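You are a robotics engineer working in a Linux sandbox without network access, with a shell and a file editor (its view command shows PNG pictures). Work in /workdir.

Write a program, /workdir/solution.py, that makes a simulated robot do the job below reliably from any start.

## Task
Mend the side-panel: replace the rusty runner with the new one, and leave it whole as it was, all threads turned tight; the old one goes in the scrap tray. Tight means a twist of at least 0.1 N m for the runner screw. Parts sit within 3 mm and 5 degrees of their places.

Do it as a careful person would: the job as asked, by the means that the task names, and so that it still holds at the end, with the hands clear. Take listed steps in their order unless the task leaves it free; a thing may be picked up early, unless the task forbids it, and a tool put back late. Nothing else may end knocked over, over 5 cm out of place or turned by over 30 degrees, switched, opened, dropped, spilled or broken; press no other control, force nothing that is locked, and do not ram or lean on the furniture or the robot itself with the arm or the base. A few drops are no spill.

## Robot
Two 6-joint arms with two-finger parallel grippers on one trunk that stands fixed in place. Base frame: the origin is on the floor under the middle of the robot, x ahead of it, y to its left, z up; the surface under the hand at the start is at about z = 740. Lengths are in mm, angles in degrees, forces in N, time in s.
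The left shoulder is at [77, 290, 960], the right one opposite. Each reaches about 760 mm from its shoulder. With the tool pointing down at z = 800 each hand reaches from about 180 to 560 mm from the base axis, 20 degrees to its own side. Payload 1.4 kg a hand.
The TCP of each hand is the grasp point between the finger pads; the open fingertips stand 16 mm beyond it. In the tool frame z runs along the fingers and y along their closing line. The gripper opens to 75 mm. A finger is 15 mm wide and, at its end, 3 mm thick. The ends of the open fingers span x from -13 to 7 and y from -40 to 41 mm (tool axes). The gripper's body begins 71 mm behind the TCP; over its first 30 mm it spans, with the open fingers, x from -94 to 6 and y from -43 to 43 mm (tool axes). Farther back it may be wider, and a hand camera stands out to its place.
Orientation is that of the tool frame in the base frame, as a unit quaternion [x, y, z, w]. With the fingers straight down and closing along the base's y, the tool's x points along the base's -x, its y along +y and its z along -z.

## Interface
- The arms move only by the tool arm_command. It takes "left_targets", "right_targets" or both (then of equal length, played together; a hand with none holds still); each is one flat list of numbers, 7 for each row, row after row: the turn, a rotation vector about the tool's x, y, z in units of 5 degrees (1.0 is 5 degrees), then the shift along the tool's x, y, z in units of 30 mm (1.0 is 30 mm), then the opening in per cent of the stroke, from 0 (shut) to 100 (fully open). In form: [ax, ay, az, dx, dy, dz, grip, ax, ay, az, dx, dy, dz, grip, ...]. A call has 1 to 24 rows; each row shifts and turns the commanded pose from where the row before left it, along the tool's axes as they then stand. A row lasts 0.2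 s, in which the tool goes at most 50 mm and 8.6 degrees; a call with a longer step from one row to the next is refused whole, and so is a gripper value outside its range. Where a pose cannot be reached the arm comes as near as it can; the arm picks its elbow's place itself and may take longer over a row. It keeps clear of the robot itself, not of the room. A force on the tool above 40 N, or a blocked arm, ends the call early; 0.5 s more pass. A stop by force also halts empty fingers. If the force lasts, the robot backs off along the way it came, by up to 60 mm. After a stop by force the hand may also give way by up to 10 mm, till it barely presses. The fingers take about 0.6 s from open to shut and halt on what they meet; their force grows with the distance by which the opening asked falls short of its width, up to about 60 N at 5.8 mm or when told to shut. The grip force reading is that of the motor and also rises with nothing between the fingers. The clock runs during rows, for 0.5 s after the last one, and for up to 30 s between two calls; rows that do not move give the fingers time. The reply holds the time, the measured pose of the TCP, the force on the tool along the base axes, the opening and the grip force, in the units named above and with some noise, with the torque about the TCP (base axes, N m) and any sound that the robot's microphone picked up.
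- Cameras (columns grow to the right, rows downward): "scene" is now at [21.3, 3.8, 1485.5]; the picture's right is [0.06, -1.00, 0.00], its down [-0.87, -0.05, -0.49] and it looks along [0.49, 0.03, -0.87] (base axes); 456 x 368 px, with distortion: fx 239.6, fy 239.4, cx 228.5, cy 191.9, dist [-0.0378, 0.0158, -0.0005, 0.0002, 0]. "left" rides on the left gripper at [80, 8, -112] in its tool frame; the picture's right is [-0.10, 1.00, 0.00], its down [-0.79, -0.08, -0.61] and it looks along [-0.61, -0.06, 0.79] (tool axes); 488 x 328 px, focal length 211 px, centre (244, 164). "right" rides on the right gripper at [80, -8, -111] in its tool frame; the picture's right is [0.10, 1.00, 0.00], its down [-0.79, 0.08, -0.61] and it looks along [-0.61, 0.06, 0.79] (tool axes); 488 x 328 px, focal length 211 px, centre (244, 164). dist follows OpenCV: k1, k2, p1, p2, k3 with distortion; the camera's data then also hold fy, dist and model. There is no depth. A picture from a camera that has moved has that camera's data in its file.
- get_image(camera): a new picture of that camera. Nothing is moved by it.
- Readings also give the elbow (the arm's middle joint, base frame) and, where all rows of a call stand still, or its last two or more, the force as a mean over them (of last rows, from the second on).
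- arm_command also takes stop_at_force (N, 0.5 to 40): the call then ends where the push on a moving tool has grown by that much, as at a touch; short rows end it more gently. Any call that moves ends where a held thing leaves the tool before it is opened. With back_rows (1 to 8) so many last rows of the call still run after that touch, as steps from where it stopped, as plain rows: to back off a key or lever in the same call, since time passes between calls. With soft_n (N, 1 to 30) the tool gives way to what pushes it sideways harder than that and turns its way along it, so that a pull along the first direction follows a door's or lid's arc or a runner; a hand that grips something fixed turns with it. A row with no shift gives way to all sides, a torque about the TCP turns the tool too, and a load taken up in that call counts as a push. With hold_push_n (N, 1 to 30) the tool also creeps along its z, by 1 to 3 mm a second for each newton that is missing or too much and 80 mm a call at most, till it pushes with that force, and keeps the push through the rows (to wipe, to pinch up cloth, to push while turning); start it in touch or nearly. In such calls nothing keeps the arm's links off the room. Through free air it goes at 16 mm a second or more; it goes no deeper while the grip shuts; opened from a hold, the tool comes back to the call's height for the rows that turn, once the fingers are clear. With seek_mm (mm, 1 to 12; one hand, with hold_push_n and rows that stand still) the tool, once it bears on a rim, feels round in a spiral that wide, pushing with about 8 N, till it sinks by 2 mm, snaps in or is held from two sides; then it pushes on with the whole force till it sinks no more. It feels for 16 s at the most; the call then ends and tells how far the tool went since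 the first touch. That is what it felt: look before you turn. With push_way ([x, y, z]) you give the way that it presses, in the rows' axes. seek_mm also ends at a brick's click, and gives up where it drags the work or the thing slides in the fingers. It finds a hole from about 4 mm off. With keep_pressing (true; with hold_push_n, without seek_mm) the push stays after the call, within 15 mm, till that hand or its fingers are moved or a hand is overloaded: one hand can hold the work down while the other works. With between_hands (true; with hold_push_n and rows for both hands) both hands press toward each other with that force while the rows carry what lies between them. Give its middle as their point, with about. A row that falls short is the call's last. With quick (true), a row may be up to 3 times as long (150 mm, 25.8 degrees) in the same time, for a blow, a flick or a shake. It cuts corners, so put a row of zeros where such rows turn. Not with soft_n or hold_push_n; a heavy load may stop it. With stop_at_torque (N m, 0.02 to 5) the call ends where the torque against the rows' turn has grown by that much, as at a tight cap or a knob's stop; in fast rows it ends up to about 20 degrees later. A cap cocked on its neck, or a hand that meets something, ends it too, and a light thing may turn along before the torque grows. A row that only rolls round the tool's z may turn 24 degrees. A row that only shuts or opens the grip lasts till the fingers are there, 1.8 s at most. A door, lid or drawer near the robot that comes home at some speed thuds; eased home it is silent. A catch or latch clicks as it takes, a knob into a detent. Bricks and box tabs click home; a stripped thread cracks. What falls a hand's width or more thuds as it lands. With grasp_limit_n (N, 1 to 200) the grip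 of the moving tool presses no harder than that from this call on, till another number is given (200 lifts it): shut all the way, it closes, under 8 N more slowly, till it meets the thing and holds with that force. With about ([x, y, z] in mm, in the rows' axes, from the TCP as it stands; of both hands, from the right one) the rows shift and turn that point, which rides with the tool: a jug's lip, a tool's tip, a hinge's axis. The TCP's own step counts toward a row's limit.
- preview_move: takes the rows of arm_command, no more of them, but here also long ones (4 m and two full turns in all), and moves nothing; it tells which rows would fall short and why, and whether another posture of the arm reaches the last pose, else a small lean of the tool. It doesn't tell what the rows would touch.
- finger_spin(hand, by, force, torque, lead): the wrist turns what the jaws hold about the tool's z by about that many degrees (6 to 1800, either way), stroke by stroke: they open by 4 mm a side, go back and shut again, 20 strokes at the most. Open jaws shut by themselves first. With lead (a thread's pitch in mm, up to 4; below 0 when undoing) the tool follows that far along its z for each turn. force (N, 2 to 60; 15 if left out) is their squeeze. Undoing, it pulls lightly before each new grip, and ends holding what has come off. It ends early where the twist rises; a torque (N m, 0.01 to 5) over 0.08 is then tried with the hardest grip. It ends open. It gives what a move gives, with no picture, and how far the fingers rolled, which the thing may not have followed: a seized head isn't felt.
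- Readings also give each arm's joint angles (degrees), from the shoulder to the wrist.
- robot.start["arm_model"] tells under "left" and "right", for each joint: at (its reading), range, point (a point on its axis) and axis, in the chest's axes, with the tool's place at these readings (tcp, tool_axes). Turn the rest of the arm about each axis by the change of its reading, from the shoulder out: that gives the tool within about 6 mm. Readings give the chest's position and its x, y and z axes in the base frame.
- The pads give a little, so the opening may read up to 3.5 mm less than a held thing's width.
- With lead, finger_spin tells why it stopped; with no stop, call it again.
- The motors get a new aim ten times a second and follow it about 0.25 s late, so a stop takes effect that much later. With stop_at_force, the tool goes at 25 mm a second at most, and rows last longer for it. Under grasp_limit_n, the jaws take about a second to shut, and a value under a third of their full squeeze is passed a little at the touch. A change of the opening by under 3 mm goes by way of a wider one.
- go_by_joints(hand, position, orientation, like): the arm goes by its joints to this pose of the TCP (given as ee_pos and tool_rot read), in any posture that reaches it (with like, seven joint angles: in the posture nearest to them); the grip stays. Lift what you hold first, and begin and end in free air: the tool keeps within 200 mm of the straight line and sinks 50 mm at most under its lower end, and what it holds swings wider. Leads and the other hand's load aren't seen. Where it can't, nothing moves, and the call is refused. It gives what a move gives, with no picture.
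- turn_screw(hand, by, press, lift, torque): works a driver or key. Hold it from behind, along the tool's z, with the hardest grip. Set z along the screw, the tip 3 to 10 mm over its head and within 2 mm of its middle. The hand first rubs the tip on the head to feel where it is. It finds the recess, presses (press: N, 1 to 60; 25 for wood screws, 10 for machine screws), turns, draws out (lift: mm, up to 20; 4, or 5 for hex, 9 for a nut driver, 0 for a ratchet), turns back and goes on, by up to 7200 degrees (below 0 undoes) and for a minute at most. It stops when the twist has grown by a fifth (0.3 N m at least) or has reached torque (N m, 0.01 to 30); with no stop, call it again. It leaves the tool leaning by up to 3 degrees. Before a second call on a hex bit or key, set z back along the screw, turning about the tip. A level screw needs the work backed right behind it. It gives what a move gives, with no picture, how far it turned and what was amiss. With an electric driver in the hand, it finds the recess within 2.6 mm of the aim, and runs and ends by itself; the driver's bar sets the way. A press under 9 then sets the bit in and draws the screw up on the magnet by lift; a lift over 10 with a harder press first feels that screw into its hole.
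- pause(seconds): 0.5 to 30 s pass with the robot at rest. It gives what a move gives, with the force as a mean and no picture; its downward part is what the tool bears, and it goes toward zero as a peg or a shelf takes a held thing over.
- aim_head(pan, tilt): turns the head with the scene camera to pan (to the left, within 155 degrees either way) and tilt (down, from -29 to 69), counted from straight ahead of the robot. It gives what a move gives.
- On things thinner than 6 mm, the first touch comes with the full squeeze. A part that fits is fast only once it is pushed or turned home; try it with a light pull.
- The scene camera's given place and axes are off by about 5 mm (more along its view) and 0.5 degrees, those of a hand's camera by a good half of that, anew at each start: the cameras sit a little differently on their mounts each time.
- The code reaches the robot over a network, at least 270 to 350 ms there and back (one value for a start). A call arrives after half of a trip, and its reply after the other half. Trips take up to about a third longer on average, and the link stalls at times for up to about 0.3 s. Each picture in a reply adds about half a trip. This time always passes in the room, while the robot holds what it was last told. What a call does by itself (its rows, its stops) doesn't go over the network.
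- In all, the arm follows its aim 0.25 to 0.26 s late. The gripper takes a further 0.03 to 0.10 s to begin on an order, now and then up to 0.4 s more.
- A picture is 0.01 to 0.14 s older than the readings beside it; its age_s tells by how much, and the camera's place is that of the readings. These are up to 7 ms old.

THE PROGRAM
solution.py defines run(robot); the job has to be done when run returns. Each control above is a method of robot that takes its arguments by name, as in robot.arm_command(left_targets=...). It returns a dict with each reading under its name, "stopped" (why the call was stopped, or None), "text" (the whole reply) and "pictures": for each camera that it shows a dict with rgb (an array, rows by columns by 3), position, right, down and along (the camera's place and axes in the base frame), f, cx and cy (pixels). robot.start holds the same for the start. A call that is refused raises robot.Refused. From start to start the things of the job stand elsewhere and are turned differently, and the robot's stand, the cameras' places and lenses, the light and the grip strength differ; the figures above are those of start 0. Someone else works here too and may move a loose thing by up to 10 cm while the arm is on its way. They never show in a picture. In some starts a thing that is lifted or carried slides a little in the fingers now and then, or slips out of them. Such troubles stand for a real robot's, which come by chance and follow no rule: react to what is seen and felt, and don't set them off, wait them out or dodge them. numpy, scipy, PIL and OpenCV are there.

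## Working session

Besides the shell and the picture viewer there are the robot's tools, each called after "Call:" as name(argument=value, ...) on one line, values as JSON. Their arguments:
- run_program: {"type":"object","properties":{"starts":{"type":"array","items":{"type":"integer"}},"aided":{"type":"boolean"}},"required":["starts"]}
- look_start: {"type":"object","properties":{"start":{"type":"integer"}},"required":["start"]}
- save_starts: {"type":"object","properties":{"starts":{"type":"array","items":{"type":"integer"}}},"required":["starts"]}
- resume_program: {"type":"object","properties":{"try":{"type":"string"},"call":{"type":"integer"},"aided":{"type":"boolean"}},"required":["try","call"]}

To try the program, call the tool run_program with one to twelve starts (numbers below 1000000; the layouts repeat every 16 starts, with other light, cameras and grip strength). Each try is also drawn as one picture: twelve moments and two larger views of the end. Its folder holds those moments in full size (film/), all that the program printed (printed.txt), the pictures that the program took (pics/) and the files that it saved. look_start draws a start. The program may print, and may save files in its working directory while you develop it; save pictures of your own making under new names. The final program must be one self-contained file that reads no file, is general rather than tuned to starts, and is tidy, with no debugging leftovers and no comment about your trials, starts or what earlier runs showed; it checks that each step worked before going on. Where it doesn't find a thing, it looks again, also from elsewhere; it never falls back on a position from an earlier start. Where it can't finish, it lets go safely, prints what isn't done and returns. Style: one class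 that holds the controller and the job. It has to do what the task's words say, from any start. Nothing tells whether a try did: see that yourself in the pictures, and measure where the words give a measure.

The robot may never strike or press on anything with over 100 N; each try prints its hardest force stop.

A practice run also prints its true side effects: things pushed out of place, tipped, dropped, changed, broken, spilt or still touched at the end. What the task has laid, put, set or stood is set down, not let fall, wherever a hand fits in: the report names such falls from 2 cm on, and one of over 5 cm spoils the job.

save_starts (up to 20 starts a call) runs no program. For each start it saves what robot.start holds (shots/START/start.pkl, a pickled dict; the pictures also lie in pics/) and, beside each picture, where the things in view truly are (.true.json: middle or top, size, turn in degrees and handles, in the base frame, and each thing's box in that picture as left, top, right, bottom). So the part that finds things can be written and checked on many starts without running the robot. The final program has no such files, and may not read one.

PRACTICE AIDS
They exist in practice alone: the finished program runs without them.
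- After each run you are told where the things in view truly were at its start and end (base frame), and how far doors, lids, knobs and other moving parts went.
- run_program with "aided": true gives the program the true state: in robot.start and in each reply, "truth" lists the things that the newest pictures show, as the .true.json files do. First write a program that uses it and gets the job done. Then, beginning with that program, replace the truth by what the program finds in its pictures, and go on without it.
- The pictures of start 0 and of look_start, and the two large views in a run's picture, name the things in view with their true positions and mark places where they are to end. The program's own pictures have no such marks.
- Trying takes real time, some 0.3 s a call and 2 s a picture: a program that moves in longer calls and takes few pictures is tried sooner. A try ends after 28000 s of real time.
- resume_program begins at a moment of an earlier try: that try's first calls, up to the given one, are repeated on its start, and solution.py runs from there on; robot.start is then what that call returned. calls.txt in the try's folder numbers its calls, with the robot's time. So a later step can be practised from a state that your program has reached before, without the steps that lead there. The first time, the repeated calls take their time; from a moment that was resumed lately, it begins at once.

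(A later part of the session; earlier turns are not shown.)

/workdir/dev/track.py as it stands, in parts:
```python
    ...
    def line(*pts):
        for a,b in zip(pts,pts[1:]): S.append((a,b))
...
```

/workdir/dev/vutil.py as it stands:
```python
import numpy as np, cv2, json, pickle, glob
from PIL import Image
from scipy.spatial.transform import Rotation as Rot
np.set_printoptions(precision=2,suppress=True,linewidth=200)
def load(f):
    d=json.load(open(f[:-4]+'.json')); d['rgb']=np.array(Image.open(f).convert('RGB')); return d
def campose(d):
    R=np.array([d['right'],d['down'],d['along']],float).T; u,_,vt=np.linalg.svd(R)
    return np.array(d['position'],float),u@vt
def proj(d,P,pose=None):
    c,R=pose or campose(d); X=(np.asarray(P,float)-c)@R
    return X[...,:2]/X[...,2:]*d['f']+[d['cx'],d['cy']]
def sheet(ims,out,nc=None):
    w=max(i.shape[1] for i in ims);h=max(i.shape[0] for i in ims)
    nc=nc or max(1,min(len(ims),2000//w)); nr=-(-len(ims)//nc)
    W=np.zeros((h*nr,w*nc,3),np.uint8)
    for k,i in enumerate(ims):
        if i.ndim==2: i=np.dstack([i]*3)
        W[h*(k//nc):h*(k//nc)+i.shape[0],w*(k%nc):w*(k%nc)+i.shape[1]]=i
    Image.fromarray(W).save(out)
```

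View /workdir/start0/pics/000_scene.png

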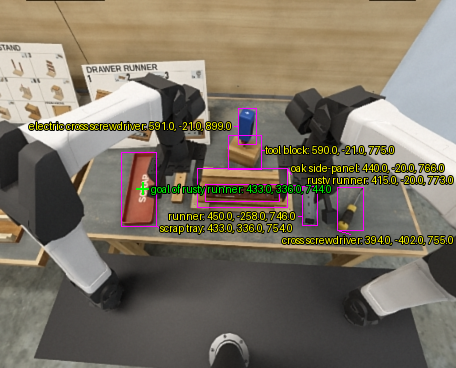

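```bash
cd /workdir; ls runs/008_start0 runs/008_start0/pics runs/005_start0/pics view; cat runs/008_start0/printed.txt; cat dev/e3.py dev/e4.py dev/e5.py; cat shots/0/pics/*scene.true.json | head -150
```

```text
runs/005_start0/pics:
000_left.json
000_left.png
000_right.json
000_right.png
000_scene.json
000_scene.png
011_right.json
011_right.png
019_right.json
019_right.png
071_right.json
071_right.png

runs/008_start0:
calls.txt
film
film.png
log.pkl
pics
printed.txt
solution.py

runs/008_start0/pics:
073_right.json
073_right.png
079_right.json
079_right.png
081_right.json
081_right.png
084_right.json
084_right.png

view:
a.png
b.png
fits.pkl
scenes0.png
scenes1.png
#1 t=68.7  right p [ 420.7 -112.3  793.1] err [ 0.   0.1 -1.8] [-0.1  0.1  0.1] F [-1.8, -0.9, 0.5] T [0.02, -0.05, -0.03] gap 21.4 0.2 None
#2 t=70.0  right p [ 421.  -112.2  792.9] err [ 0.3  0.2 -2. ] [ 0.  -0.   0.1] F [-0.4, -0.1, 2.4] T [-0.03, -0.06, 0.04] gap 21.4 0.1 None
#3 t=71.2  right p [ 420.8 -112.2  792.6] err [ 0.1  0.2 -2.3] [ 0.  -0.   0.1] F [-1.3, 0.6, 5.8] T [0.02, -0.09, 0.01] gap 21.4 0.1 None
#4 t=72.5  right p [ 420.2 -112.1  792.4] err [-0.5  0.3 -2.5] [ 0.  -0.   0.1] F [0.5, 0.9, 7.0] T [-0.03, -0.14, 0.0] gap 21.2 0.0 None
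#6 t=75.1  right p [ 420.2 -111.3  791. ] err [-0.5  1.1 -3.9] [0.2 0.1 0.1] F [0.4, -0.2, 7.9] T [0.0, -0.01, -0.06] gap 9.1 60.2 None
{'stopped': 'the grip shut on nothing', 'time_s': 101.3, 'fingers rolled': -90.0, 'strokes': 2}
#8 t=101.3  right p [ 419.5 -112.6  788.2] err [-1.2 -0.2 -6.7] [ 9.7  2.9 94.2] F [-0.2, -0.1, 1.8] T [-0.03, 0.01, -0.02] gap 0.0 44.4 the grip shut on nothing
     {'name': 'runner screw', 'centre': [415.0, 85.0, 765.0], 'yaw': -90.0, 'tilt': 0, 'foot_top_z': [758.0, 773.0]}
     {'name': 'runner screw', 'centre': [415.0, -10.0, 765.0], 'yaw': -90.0, 'tilt': 0, 'foot_top_z': [758.0, 773.0]}
     {'name': 'runner screw', 'centre': [415.0, -105.0, 766.0], 'yaw': -1.0, 'tilt': 0, 'foot_top_z': [758.0, 773.0]}
def job(b):
    b.move('left',[330,260,930],tool(0,20))
    for p,az,t in [([440,-60,900],20,0),([440,-20,880],10,10),([470,-60,860],0,0),([415,-105,830],20,0),([415,-105,830],80,0),([415,-105,830],-30,0),([415,-10,830],40,5),([430,40,850],50,20),([415,-105,810],20,0)]:
        b.move('right',p,tool(az,t)); b.pic('right')
    b.move('right',[415,-105,900],tool(20,0))
    b.move('right',[380,-60,900],tool(0,0))
    b.move('left',[380,130,910],tool(-90,35)); b.pic('left')
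    b.move('right',[380,-60,900],tool(0,0),grip=15,hold=3); b.pic('left'); b.pic('right')
    b.move('right',[380,-60,900],tool(90,0)); b.pic('left')
    b.move('right',[330,-330,930],tool(0,20),grip=100)
    for p,az,t in [([440,60,900],-20,0),([460,0,880],-10,15),([470,100,860],0,0),([415,85,830],-20,0),([415,85,830],-80,0),([450,150,840],0,0),([440,200,830],30,0),([440,200,830],-60,0),([415,-10,830],-40,5)]:
        b.move('left',p,tool(az,t)); b.pic('left')
    b.move('left',[330,260,930],tool(0,20))
    b.move('right',[415,-105,900],tool(20,0))
    b.move('right',[415,-105,805],tool(20,0),grip=30,hold=3); b.pic('right')
def job(b):
    b.move('left',[330,260,930],tool(0,20))
    h='right'; Q=rv(np.radians([1.9,-5.5,1.1])); R=Q.T@tool(40,0); S=np.array([415,-105,0])-[-6.2,8.2,1.2]
    b.move(h,S+[0,0,860],R,grip=28)
    for z in (820,800):
        b.settle(h,S+[0,0,z],R,tol=.3); b.pic(h)
    rng=np.random.default_rng(0)
    for i in range(6): b.settle(h,S+[0,0,802]+rng.normal(0,1.5,3),R,tol=.3)
    b.settle(h,S+[0,0,796],R,tol=.3); b.pic(h)
def job(b):
    b.move('left',[330,260,930],tool(0,20))
    h='right'; a=b.arm[h]; P=np.array([420,-110,830.]); R=tool(40,10)
    b.move(h,P,R,grip=28); b.quiet=True
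    q0=a.ik(P,R,b.q(h))[0]; rec=[]
    def go(dq,mode,**k):
        b.move(h,*a.fk(q0+np.radians(dq)),**k); rec.append((mode,np.array(dq,float),np.degrees(b.q(h)-q0)))
    x=0
    for st,n in [(.15,8),(-.15,16),(.15,16),(-.4,6),(.4,6),(-.4,3)]:
        for i in range(n): x+=st; go(np.ones(6)*x*[1,1,-1,1,1,1],0)
    rng=np.random.default_rng(0)
    for mode,(amp,n) in enumerate([(1.2,10),(1.2,20),(.8,12)]):
      for i in range(8):
        t=rng.normal(0,.5,6); rows=[]; frm=b.cmd[h]
        for k in range(n+1):
            w=amp*(1-k/n)*(-1)**k*np.array([.6,1,-1,1,.8,.8]); to=a.fk(q0+np.radians(t+w))
            rows+=b.rows(h,*to,step=45,astep=8,frm=frm); frm=to
        b.call('arm_command',right_targets=[float(x) for r in rows for x in r]); b.cmd[h]=frm
        rec.append((mode+1,t,np.degrees(b.q(h)-q0))); b.quiet=False; b.show(h); b.quiet=True
    pickle.dump(rec,open('rec.pkl','wb'))
{"time_s": 0.0, "things": [{"name": "runner", "centre": [450.0, -258.0, 746.0], "size": [250.0, 45.0, 13.0], "yaw": 176.0, "tilt": 0, "foot_top_z": [740.0, 753.0], "box": [302, 186, 317, 225]}, {"name": "runner screw", "centre": [415.0, 85.0, 765.0], "size": [11.0, 11.0, 15.0], "yaw": -90.0, "tilt": 0, "foot_top_z": [758.0, 773.0]}, {"name": "runner screw", "centre": [415.0, -10.0, 765.0], "size": [11.0, 11.0, 15.0], "yaw": -90.0, "tilt": 0, "foot_top_z": [758.0, 773.0]}, {"name": "runner screw", "centre": [415.0, -105.0, 765.0], "size": [11.0, 11.0, 15.0], "yaw": -90.0, "tilt": 0, "foot_top_z": [758.0, 773.0]}, {"name": "rusty runner", "centre": [415.0, -20.0, 773.0], "size": [250.0, 45.0, 13.0], "yaw": -90.0, "tilt": 0, "foot_top_z": [767.0, 780.0], "box": [205, 184, 279, 201]}, {"name": "scrap tray", "top": [433.0, 336.0, 744.0], "size": [284.0, 94.0], "yaw": 6.0}, {"name": "oak side-panel",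 "centre": [440.0, -20.0, 766.0], "size": [300.0, 126.0, 34.0], "yaw": -90.0, "tilt": 0, "foot_top_z": [749.0, 783.0], "box": [197, 168, 287, 207]}, {"name": "scrap tray", "centre": [433.0, 336.0, 754.0], "size": [290.0, 100.0, 28.0], "yaw": 6.0, "tilt": 0, "foot_top_z": [740.0, 768.0], "box": [121, 152, 156, 226]}, {"name": "electric cross screwdriver", "centre": [591.0, -21.0, 899.0], "size": [42.0, 42.0, 134.0], "yaw": -111.0, "tilt": 0, "foot_top_z": [832.0, 966.0], "box": [238, 108, 256, 144]}, {"name": "cross screwdriver", "centre": [394.0, -402.0, 755.0], "size": [204.0, 34.0, 31.0], "yaw": -34.0, "tilt": 0, "foot_top_z": [740.0, 771.0], "handles": [[347.0, -371.0, 755.0]], "box": [337, 187, 363, 230]}, {"name": "tool block", "centre": [590.0, -21.0, 775.0], "size": [105.0, 70.0, 70.0], "yaw": -111.0, "tilt": 0, "foot_top_z": [740.0, 810.0], "box": [228, 135, 261, 169]}]}
```

```bash
cd /workdir; python3 tools/zoom.py view/a.png 2 runs/008_start0/pics/073_right.png runs/008_start0/pics/079_right.png runs/008_start0/pics/081_right.png runs/008_start0/pics/084_right.png; cat tools/zoom.py; cat runs/008_start0/calls.txt | tail -15; ls runs/004_start0/pics runs/006_start2/pics
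```

```text
import sys
from PIL import Image
# zoom.py out scale file[:l,t,r,b] ...
out=sys.argv[1]; sc=float(sys.argv[2]); ims=[]
for a in sys.argv[3:]:
    f,*c=a.split(':'); im=Image.open(f).convert('RGB')
    if c and c[0]: im=im.crop(tuple(int(x) for x in c[0].split(',')))
    if len(c)>1: im=im.rotate(int(c[1]),expand=True)
    ims.append(im.resize((int(im.width*sc),int(im.height*sc)),Image.BICUBIC))
w=max(i.width for i in ims);h=max(i.height for i in ims)
nc=max(1,min(len(ims),2000//w)); nr=-(-len(ims)//nc)
W=Image.new('RGB',(w*nc,h*nr))
for k,i in enumerate(ims): W.paste(i,(w*(k%nc),h*(k//nc)))
W.save(out)
54 62.3 s arm_command
55 63.6 s arm_command
56 64.7 s arm_command
57 65.7 s arm_command
58 66.8 s arm_command
59 67.2 s get_image
60 68.7 s arm_command
61 70.0 s arm_command
62 71.2 s arm_command
63 72.5 s arm_command
64 72.8 s get_image
65 75.1 s arm_command
66 75.4 s get_image
67 101.3 s finger_spin
68 101.7 s get_image
runs/004_start0/pics:
000_left.json
000_left.png
000_right.json
000_right.png
000_scene.json
000_scene.png
003_right.json
003_right.png
006_right.json
006_right.png
008_right.json
008_right.png
010_right.json
010_right.png
013_right.json
013_right.png
015_right.json
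015_right.png
018_right.json
018_right.png
020_right.json
020_right.png
022_right.json
022_right.png
028_left.json
028_left.png
030_left.json
030_left.png
031_right.json
031_right.png
034_left.json
034_left.png
038_left.json
038_left.png
040_left.json
040_left.png
042_left.json
042_left.png
045_left.json
045_left.png
047_left.json
047_left.png
050_left.json
050_left.png
052_left.json
052_left.png
055_left.json
055_left.png
057_left.json
057_left.png
062_right.json
062_right.png

runs/006_start2/pics:
000_left.json
000_left.png
000_right.json
000_right.png
000_scene.json
000_scene.png
```

View /workdir/view/a.png

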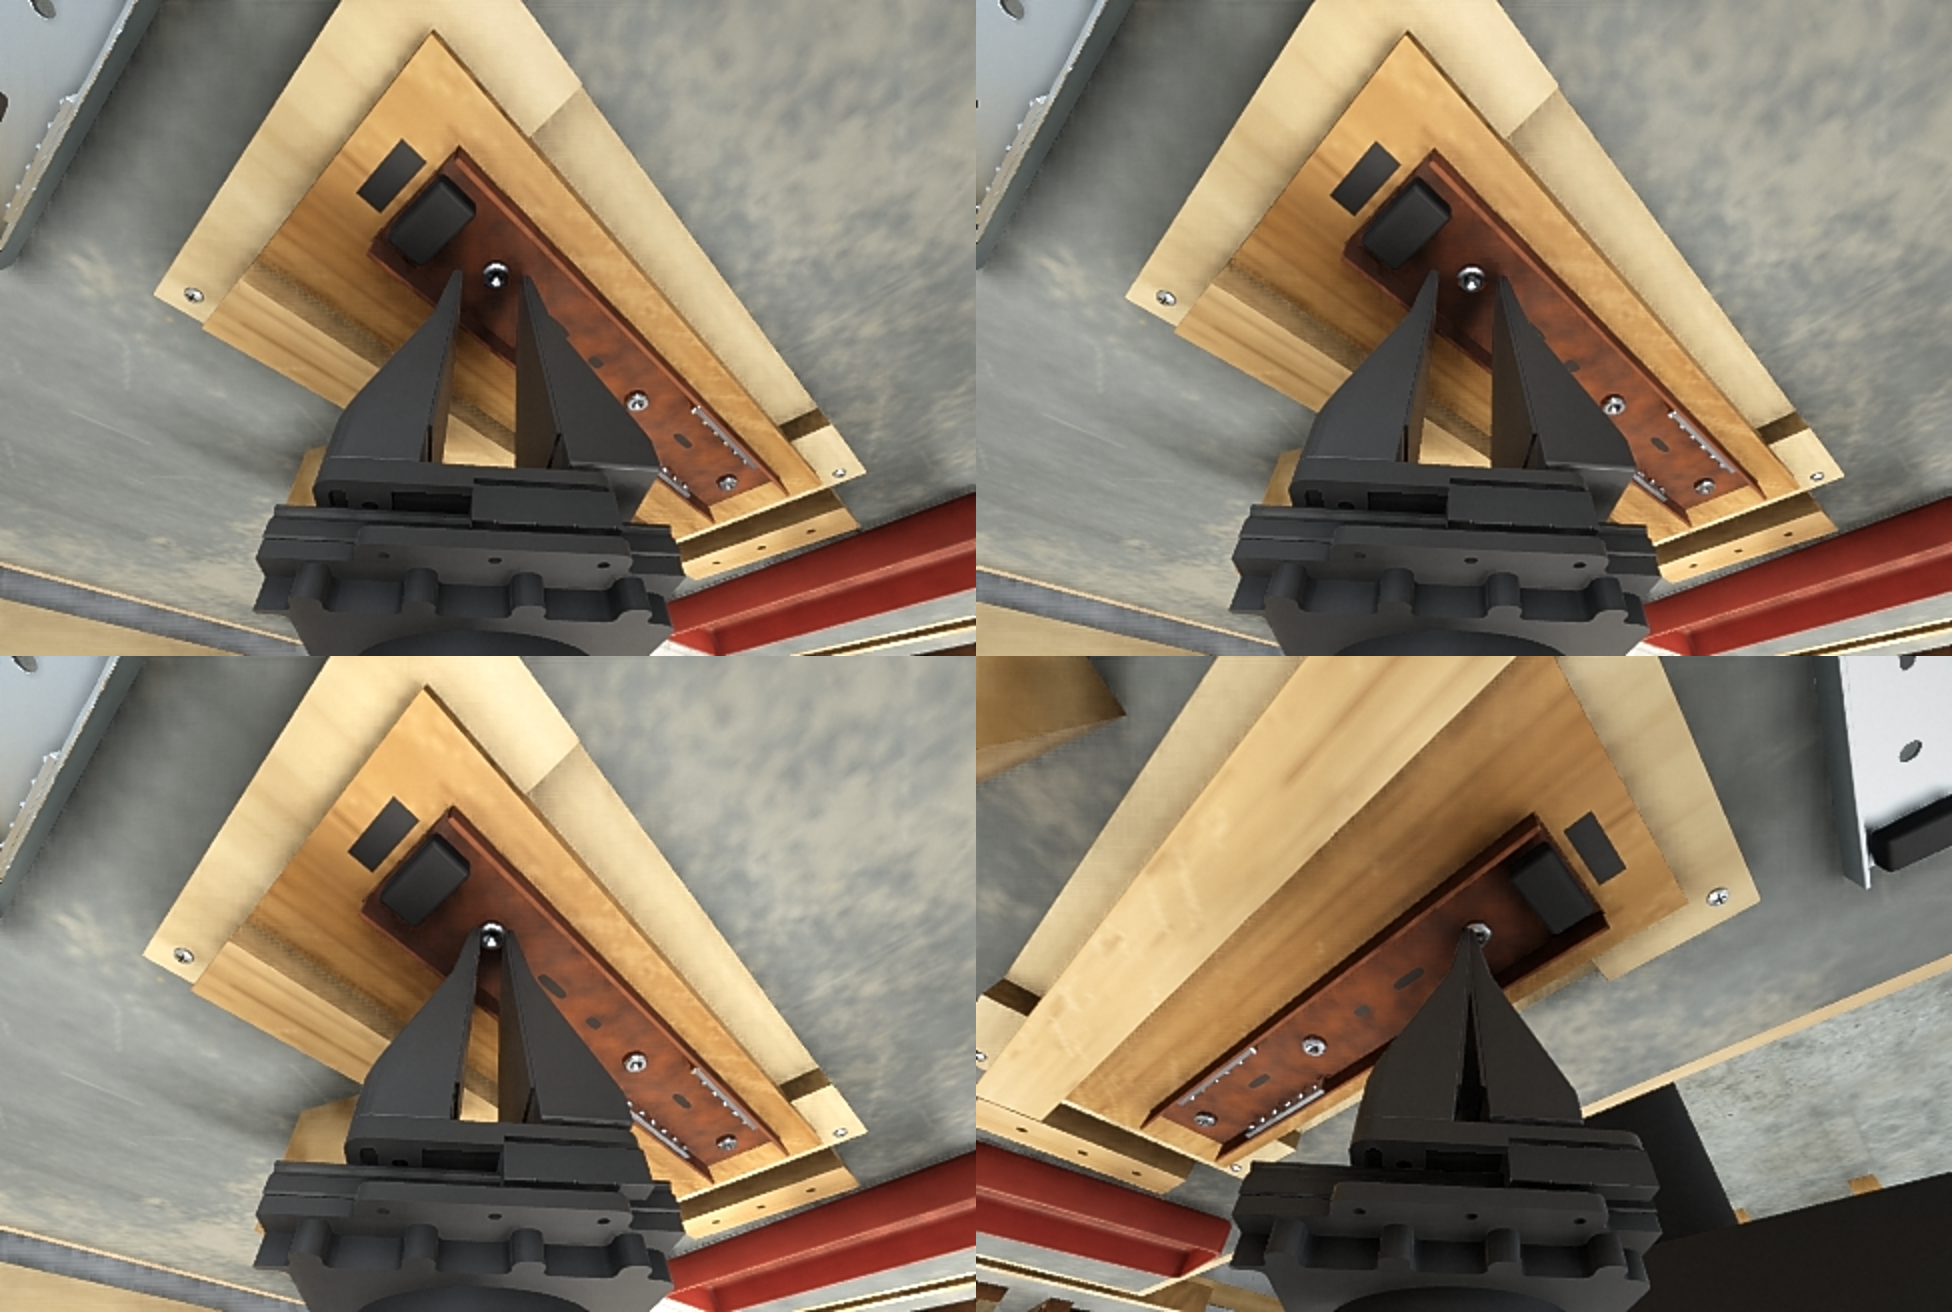

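```bash
cd /workdir; python3 tools/zoom.py view/a.png 2 runs/004_start0/pics/052_left.png runs/004_start0/pics/055_left.png runs/004_start0/pics/045_left.png runs/004_start0/pics/003_right.png; cat dev/an4.py dev/an6.py; ls runs/002_start1/pics runs/003_start1/pics runs/007_start0/pics | grep png | tr '\n' ' '
```

```text
import sys,time; sys.path.insert(0,'dev')
from vutil import *
from track import *
def shots(run):
    for name,r in pickle.load(open(f'runs/{run}/log.pkl','rb')):
        if 'left_ee_pos' in r: last=r
        for h,d in (r.get('pictures') or {}).items():
            if h!='scene': yield h,d,last
def draw(d,P,T,B,c,R,mask,k=1):
    im=cv2.resize(d['rgb'],None,fx=k,fy=k,interpolation=cv2.INTER_CUBIC); ok,uv,n=visible(d,P,T,B,c,R,mask)
    for u in np.int32(uv[ok]*k): im[u[1],u[0]]=(0,255,0)
    m=cv2.resize(mask,None,fx=k,fy=k); im[cv2.morphologyEx(m,cv2.MORPH_GRADIENT,np.ones((2,2)))>0]=(255,0,255); return im
if __name__=='__main__':
  B,S=model(geometry()); P,T,ns=samples(S); O=np.array([440,-20,0.]); ims=[]; out=[]
  for run in ['004_start0','002_start1']:
   for h,d,r in shots(run):
    c,R=campose(d); c=c-O; tp=np.array(r[h+'_ee_pos'])-O; tR=Rot.from_quat(r[h+'_tool_rot']).as_matrix()
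    mask=grip_mask(d,(c,R),(tp,tR),r[h+'_finger_gap']); G=features(d['rgb']); t=time.time()
    o=locate(d,G,P,T,B,c,R,mask,tp); c2,R2,sc,n,H=o[0]; Q=R2@R.T
    print(h,tp+O,'dTCP',c2+Q@(tp-c)-tp,'rot',np.degrees(Rot.from_matrix(Q).as_rotvec()),[round(x[2]) for x in o],n,round(time.time()-t,2))
    ims.append(draw(d,P,T,B,c2,R2,mask)[:230]); out.append((h,d,r,c2,R2,mask,sc,n))
  sheet(ims,'view/a.png'); pickle.dump(out,open('view/fits.pkl','wb'))
import sys; sys.path.insert(0,'dev')
from an4 import *
from scipy.optimize import least_squares
O=np.array([440,-20,0.]); g=geometry(); B,S=model(g); P,T,ns=samples(S)
prior={('004','right'):([-5,8,0],[1.6,-5.3,1]),('004','left'):([1,5,-5],[.7,3.8,-.3])}
V=[]
for run in ['004_start0','005_start0']:
  for h,d,r in shots(run):
    c,R=campose(d); c=c-O; tp=np.array(r[h+'_ee_pos'])-O; tR=Rot.from_quat(r[h+'_tool_rot']).as_matrix()
    mask=grip_mask(d,(c,R),(tp,tR),r[h+'_finger_gap']); G=features(d['rgb'])
    t0,w=prior['004',h]; Q0=Rot.from_rotvec(np.radians(w)).as_matrix(); best=None
    rng=np.random.default_rng(0)
    for k in range(12):
        t1=t0+rng.normal(0,3,3)*(k>0)
        o=refine(d,G,P,T,B,tp+t1+Q0@(c-tp),Q0@R,mask,tp,[8,8,6,5,4,3,2,2,1.5,1.5],(5,1.5))
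        if best is None or o[2]>best[2]: best=o
    V.append(dict(h=h,d=d,r=r,G=G,mask=mask,c=best[0],R=best[1],c0=c,R0=R,tp=tp,tR=tR))
names=['jx','jy','jz','jb','jn','rail','hx','hy0','hy1','hz','m0','m1','mw','hc','px','rz','rt','rw']
for it in range(6):
    B,S=model(g); P,T,_=samples(S,ns); dP=[]
    for k in names: dP.append(samples(model({**g,k:g[k]+1})[1],ns)[0]-P)
    H=np.eye(len(names))*.05; bb=np.zeros(len(names))
    for v in V:
        v['c'],v['R'],v['sc'],v['n'],_=refine(v['d'],v['G'],P,T,B,v['c'],v['R'],v['mask'],v['tp'],[3,2,1.5,1.5])
        ok,uv,n=visible(v['d'],P,T,B,v['c'],v['R'],v['mask']); off,q=match(v['G'],uv[ok],n[ok],3 if it<3 else 2)
        w=q**2/(1+(off/(1.5 if it<3 else .7))**2)**2; J=jac(v['d'],P[ok],v['c'],v['R'],n[ok],v['tp'])
        K=np.array([-(J[:,:3]*x[ok]).sum(1) for x in dP]).T
        A=np.linalg.inv(J.T@(J*w[:,None])+1e-3*np.eye(6)); M=K.T@(J*w[:,None])
        H+=K.T@(K*w[:,None])-M@A@M.T; bb+=K.T@(w*off)-M@A@(J.T@(w*off))
    dx=np.linalg.solve(H,bb)
    for k,x in zip(names,dx): g[k]+=x
    print({k:round(float(g[k]),1) for k in names},round(sum(v['sc'] for v in V)))
ims=[]
for v in V:
    Q=v['R']@v['R0'].T; t=v['c']+Q@(v['tp']-v['c0'])
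    print(v['h'],v['tp']+O,np.array(v['r'][v['h']+'_joint angles']).round().astype(int),'dTCP',t-v['tp'],'rot',np.degrees(Rot.from_matrix(Q).as_rotvec()),round(v['sc']),v['n'])
pickle.dump([{k:x for k,x in v.items() if k!='G'} for v in V],open('view/fits.pkl','wb'))
sheet([draw(v['d'],P,T,B,v['c'],v['R'],v['mask'],2)[:400] for v in [V[i] for i in(2,6,13,18,19,21)]],'view/a.png')
000_left.png 000_right.png 000_scene.png 009_scene.png 011_left.png 013_left.png 017_left.png 022_right.png 026_right.png 028_right.png 032_right.png 000_left.png 000_right.png 000_scene.png 005_right.png 007_right.png 010_right.png 011_scene.png 013_scene.png 015_scene.png 016_right.png 018_left.png 072_right.png 074_right.png 077_right.png 079_right.png 
```

View /workdir/view/a.png

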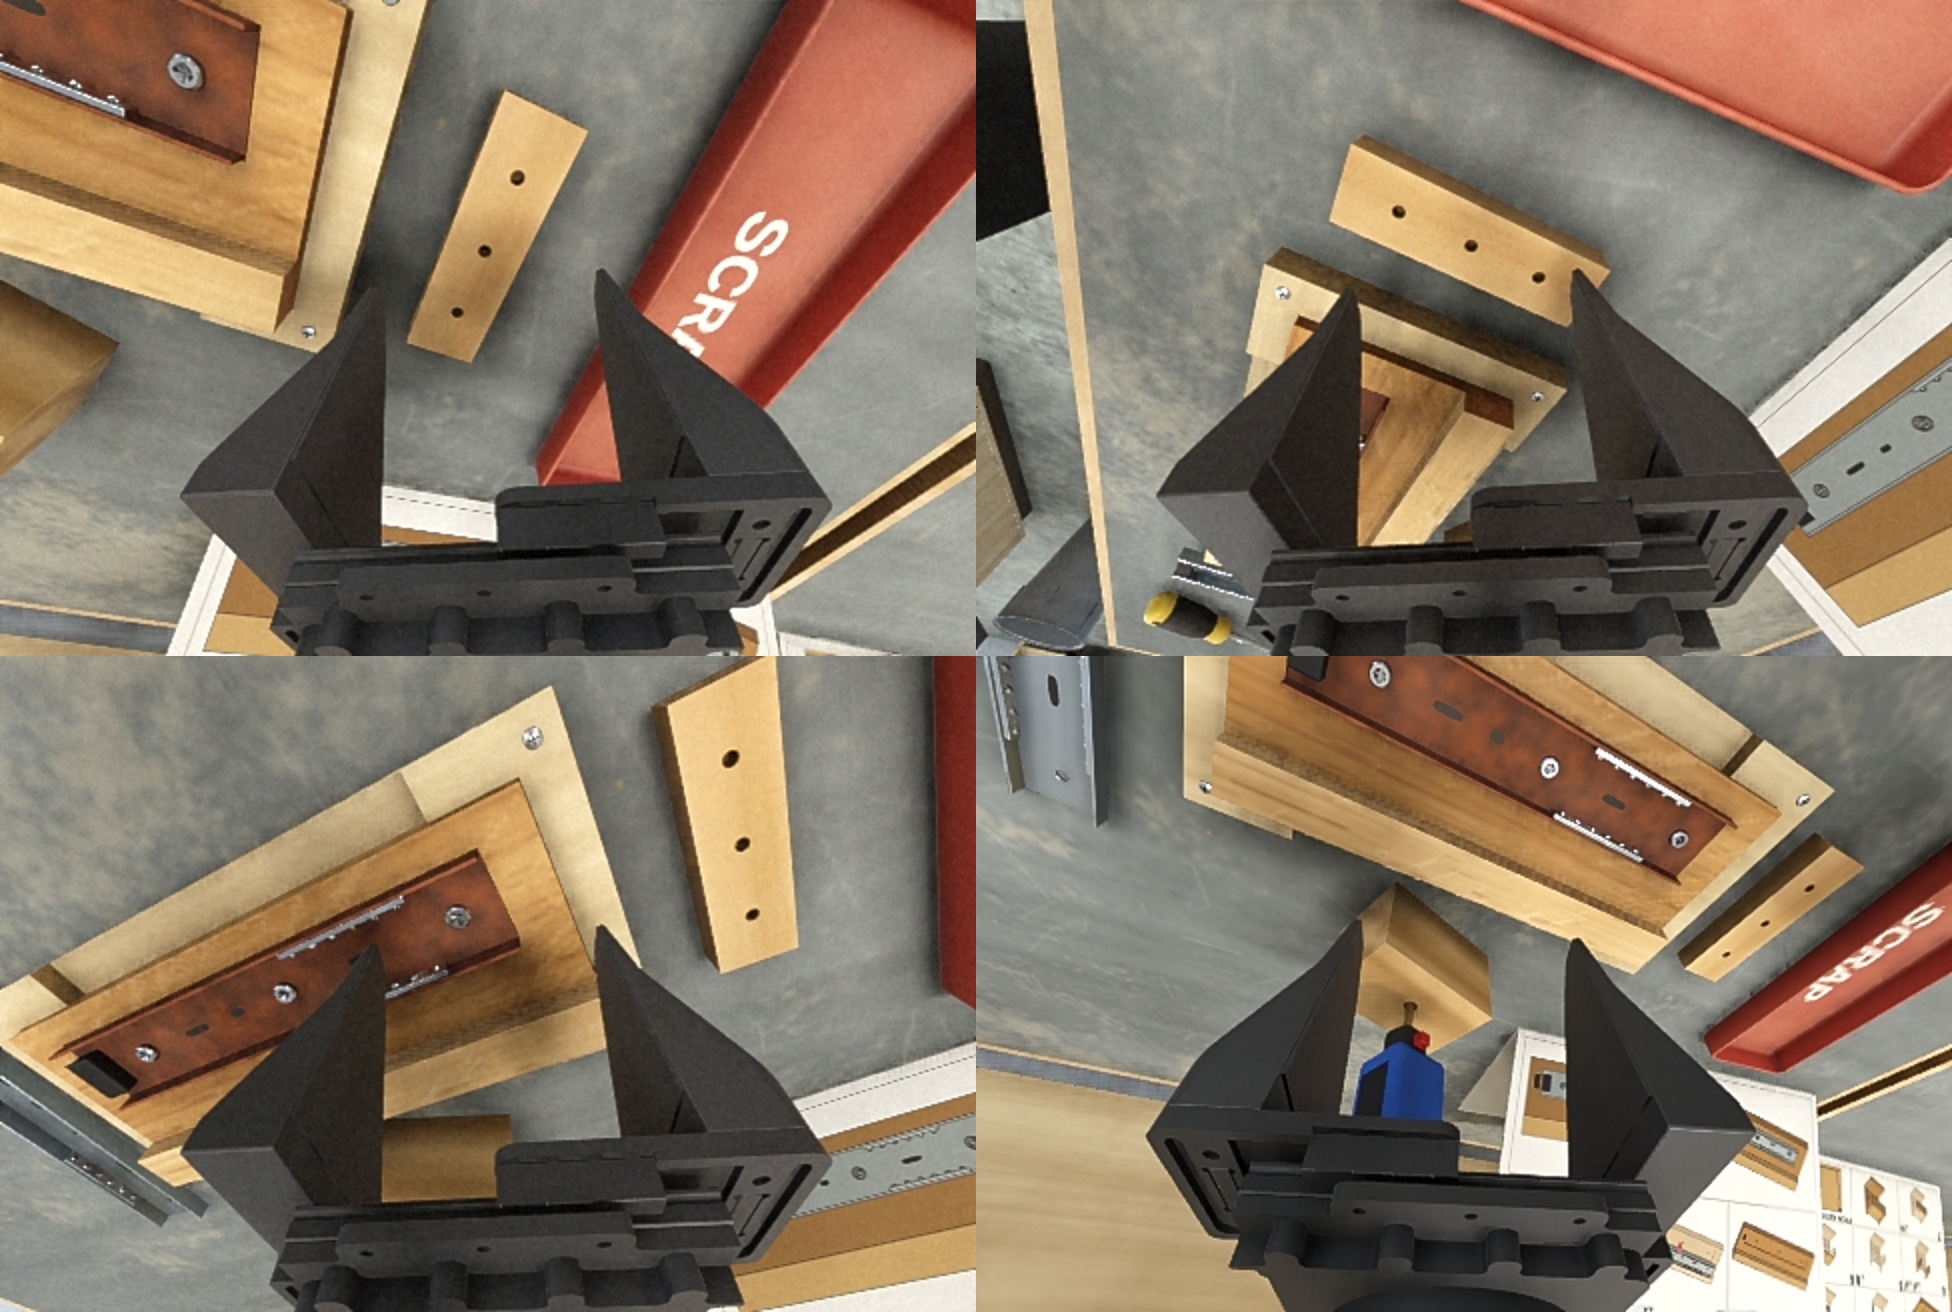

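```bash
cd /workdir; cat > dev/rect.py <<'EOF'
import sys; sys.path.insert(0,'dev')
from vutil import *
V=pickle.load(open('view/fits.pkl','rb'))
def ortho(d,c,R,x0,x1,y0,y1,z,k=5):
    Y,X=np.meshgrid(np.arange(y1,y0,-1/k),np.arange(x1,x0,-1/k))
    uv=proj(d,np.dstack([X,Y,0*X+z]),(c,R))-.5
    return cv2.remap(d['rgb'],np.float32(uv[...,0]),np.float32(uv[...,1]),cv2.INTER_CUBIC)
if __name__=='__main__':
    ims=[]
    for i in(2,3,4,16,18):
        v=V[i]; im=ortho(v['d'],v['c'],v['R'],-55,5,-145,145,768.5,6)
        for y in range(-140,141,10): cv2.line(im,((145-y)*6,0),((145-y)*6,8 if y%50 else 20),(0,255,255),1)
        for x in range(-50,1,5): cv2.line(im,(0,(5-x)*6),(8 if x%25 else 20,(5-x)*6),(0,255,255),1)
        ims.append(im)
    sheet(ims,'view/a.png',1)
EOF
python3 dev/rect.py; python3 - <<'EOF'
import pickle,numpy as np
s=pickle.load(open('/workdir/shots/0/start.pkl','rb'))
print(s.keys()); print(s['arm_model']['right']); print({k:v for k,v in s['pictures']['scene'].items() if k!='rgb'}); print({k:v for k,v in s['pictures']['right'].items() if k!='rgb'}); print(s['right_ee_pos'],s['right_tool_rot'],s['right_joint angles'])
from scipy.spatial.transform import Rotation as Rot
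for i in range(4):
  s=pickle.load(open(f'/workdir/shots/{i}/start.pkl','rb'))
  for h in('left','right'):
    R=Rot.from_quat(s[h+'_tool_rot']).as_matrix(); d=s['pictures'][h]
    print(i,h,(R.T@(np.array(d['position'])-s[h+'_ee_pos'])).round(2),np.degrees(Rot.from_matrix(R.T@np.array([d['right'],d['down'],d['along']]).T).as_rotvec()).round(2),d['f'],d['cx'],d['cy'])
EOF
```

```text
dict_keys(['stopped', 'text', 'time_s', 'left_ee_pos', 'left_tool_rot', 'left_ft_force', 'left_wrist_torque', 'left_finger_gap', 'left_grasp_force', 'left_joint angles', 'left_elbow', 'right_ee_pos', 'right_tool_rot', 'right_ft_force', 'right_wrist_torque', 'right_finger_gap', 'right_grasp_force', 'right_joint angles', 'right_elbow', 'chest position', 'chest axes', 'head pan, tilt', 'pictures', 'arm_model'])
{'at': [26.78, 8.35, 0.0, 93.32, 79.28, 89.71, 26.55], 'range': [[-148.0, 173.0], [-88.0, 118.0], [0.0, 0.0], [2.0, 175.0], [-88.0, 88.0], [2.0, 178.0], [-118.0, 118.0]], 'point': [[60.0, -300.0, -40.9], [77.8, -291.0, 0.0], [77.8, -291.0, 0.0], [112.1, -273.7, 261.2], [337.1, -160.1, 270.4], [371.3, -142.9, 195.8], [335.4, -160.8, 161.2]], 'axis': [[0.0, 0.0, 1.0], [-0.4506, 0.8927, 0.0], [0.0, 0.0, 0.0], [-0.4506, 0.8927, 0.0], [-0.4506, 0.8927, 0.0], [-0.8926, -0.4506, 0.0165], [-0.017, -0.0029, -0.9999]], 'slides': [False, False, False, False, False, False, False], 'tcp': [289.2, -161.3, 30.9], 'tool_axes': [[-0.9998, -0.0039, 0.017], [-0.004, 1.0, -0.0028], [-0.017, -0.0029, -0.9999]]}
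{'position': array([  21.3,    3.8, 1485.5]), 'right': array([ 0.0566, -0.9984,  0.    ]), 'down': array([-0.8717, -0.0494, -0.4875]), 'along': array([ 0.4867,  0.0276, -0.8731]), 'f': 239.6, 'cx': 228.5, 'cy': 191.9, 'fy': 239.4, 'dist': array([-0.0378,  0.0158, -0.0005,  0.0002,  0.    ]), 'model': 'radial', 'age_s': 0.04}
{'position': array([ 212. , -169.5, 1103.1]), 'right': array([-1.012e-01,  9.948e-01, -1.000e-04]), 'down': array([0.7973, 0.0813, 0.5981]), 'along': array([ 0.5951,  0.0604, -0.8014]), 'f': 211.3, 'cx': 244.0, 'cy': 164.0, 'age_s': 0.028}
[289.4, -161.2, 990.9] [-0.002, 1.0, -0.002, -0.009] [26.8, 8.3, 0.0, 93.3, 79.3, 89.7, 26.6]
0 left [  79.68    8.26 -112.69] [-28.48 -31.29  91.7 ] 211.3 244.0 164.0
0 right [  79.44   -8.43 -110.75] [-30.69 -27.67  81.14] 211.3 244.0 164.0
1 left [  79.52    7.16 -112.63] [-28.55 -31.37  91.6 ] 211.3 244.0 164.0
1 right [  80.     -9.11 -110.98] [-30.68 -27.67  80.99] 211.3 244.0 164.0
2 left [  80.61    8.13 -112.47] [-28.55 -31.3   91.72] 211.3 244.0 164.0
2 right [  80.55   -7.11 -110.48] [-30.62 -27.74  81.05] 211.3 244.0 164.0
3 left [  79.84    8.66 -112.7 ] [-28.4  -31.37  91.8 ] 211.3 244.0 164.0
3 right [  79.03   -7.7  -110.77] [-30.67 -27.61  81.18] 211.3 244.0 164.0
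```

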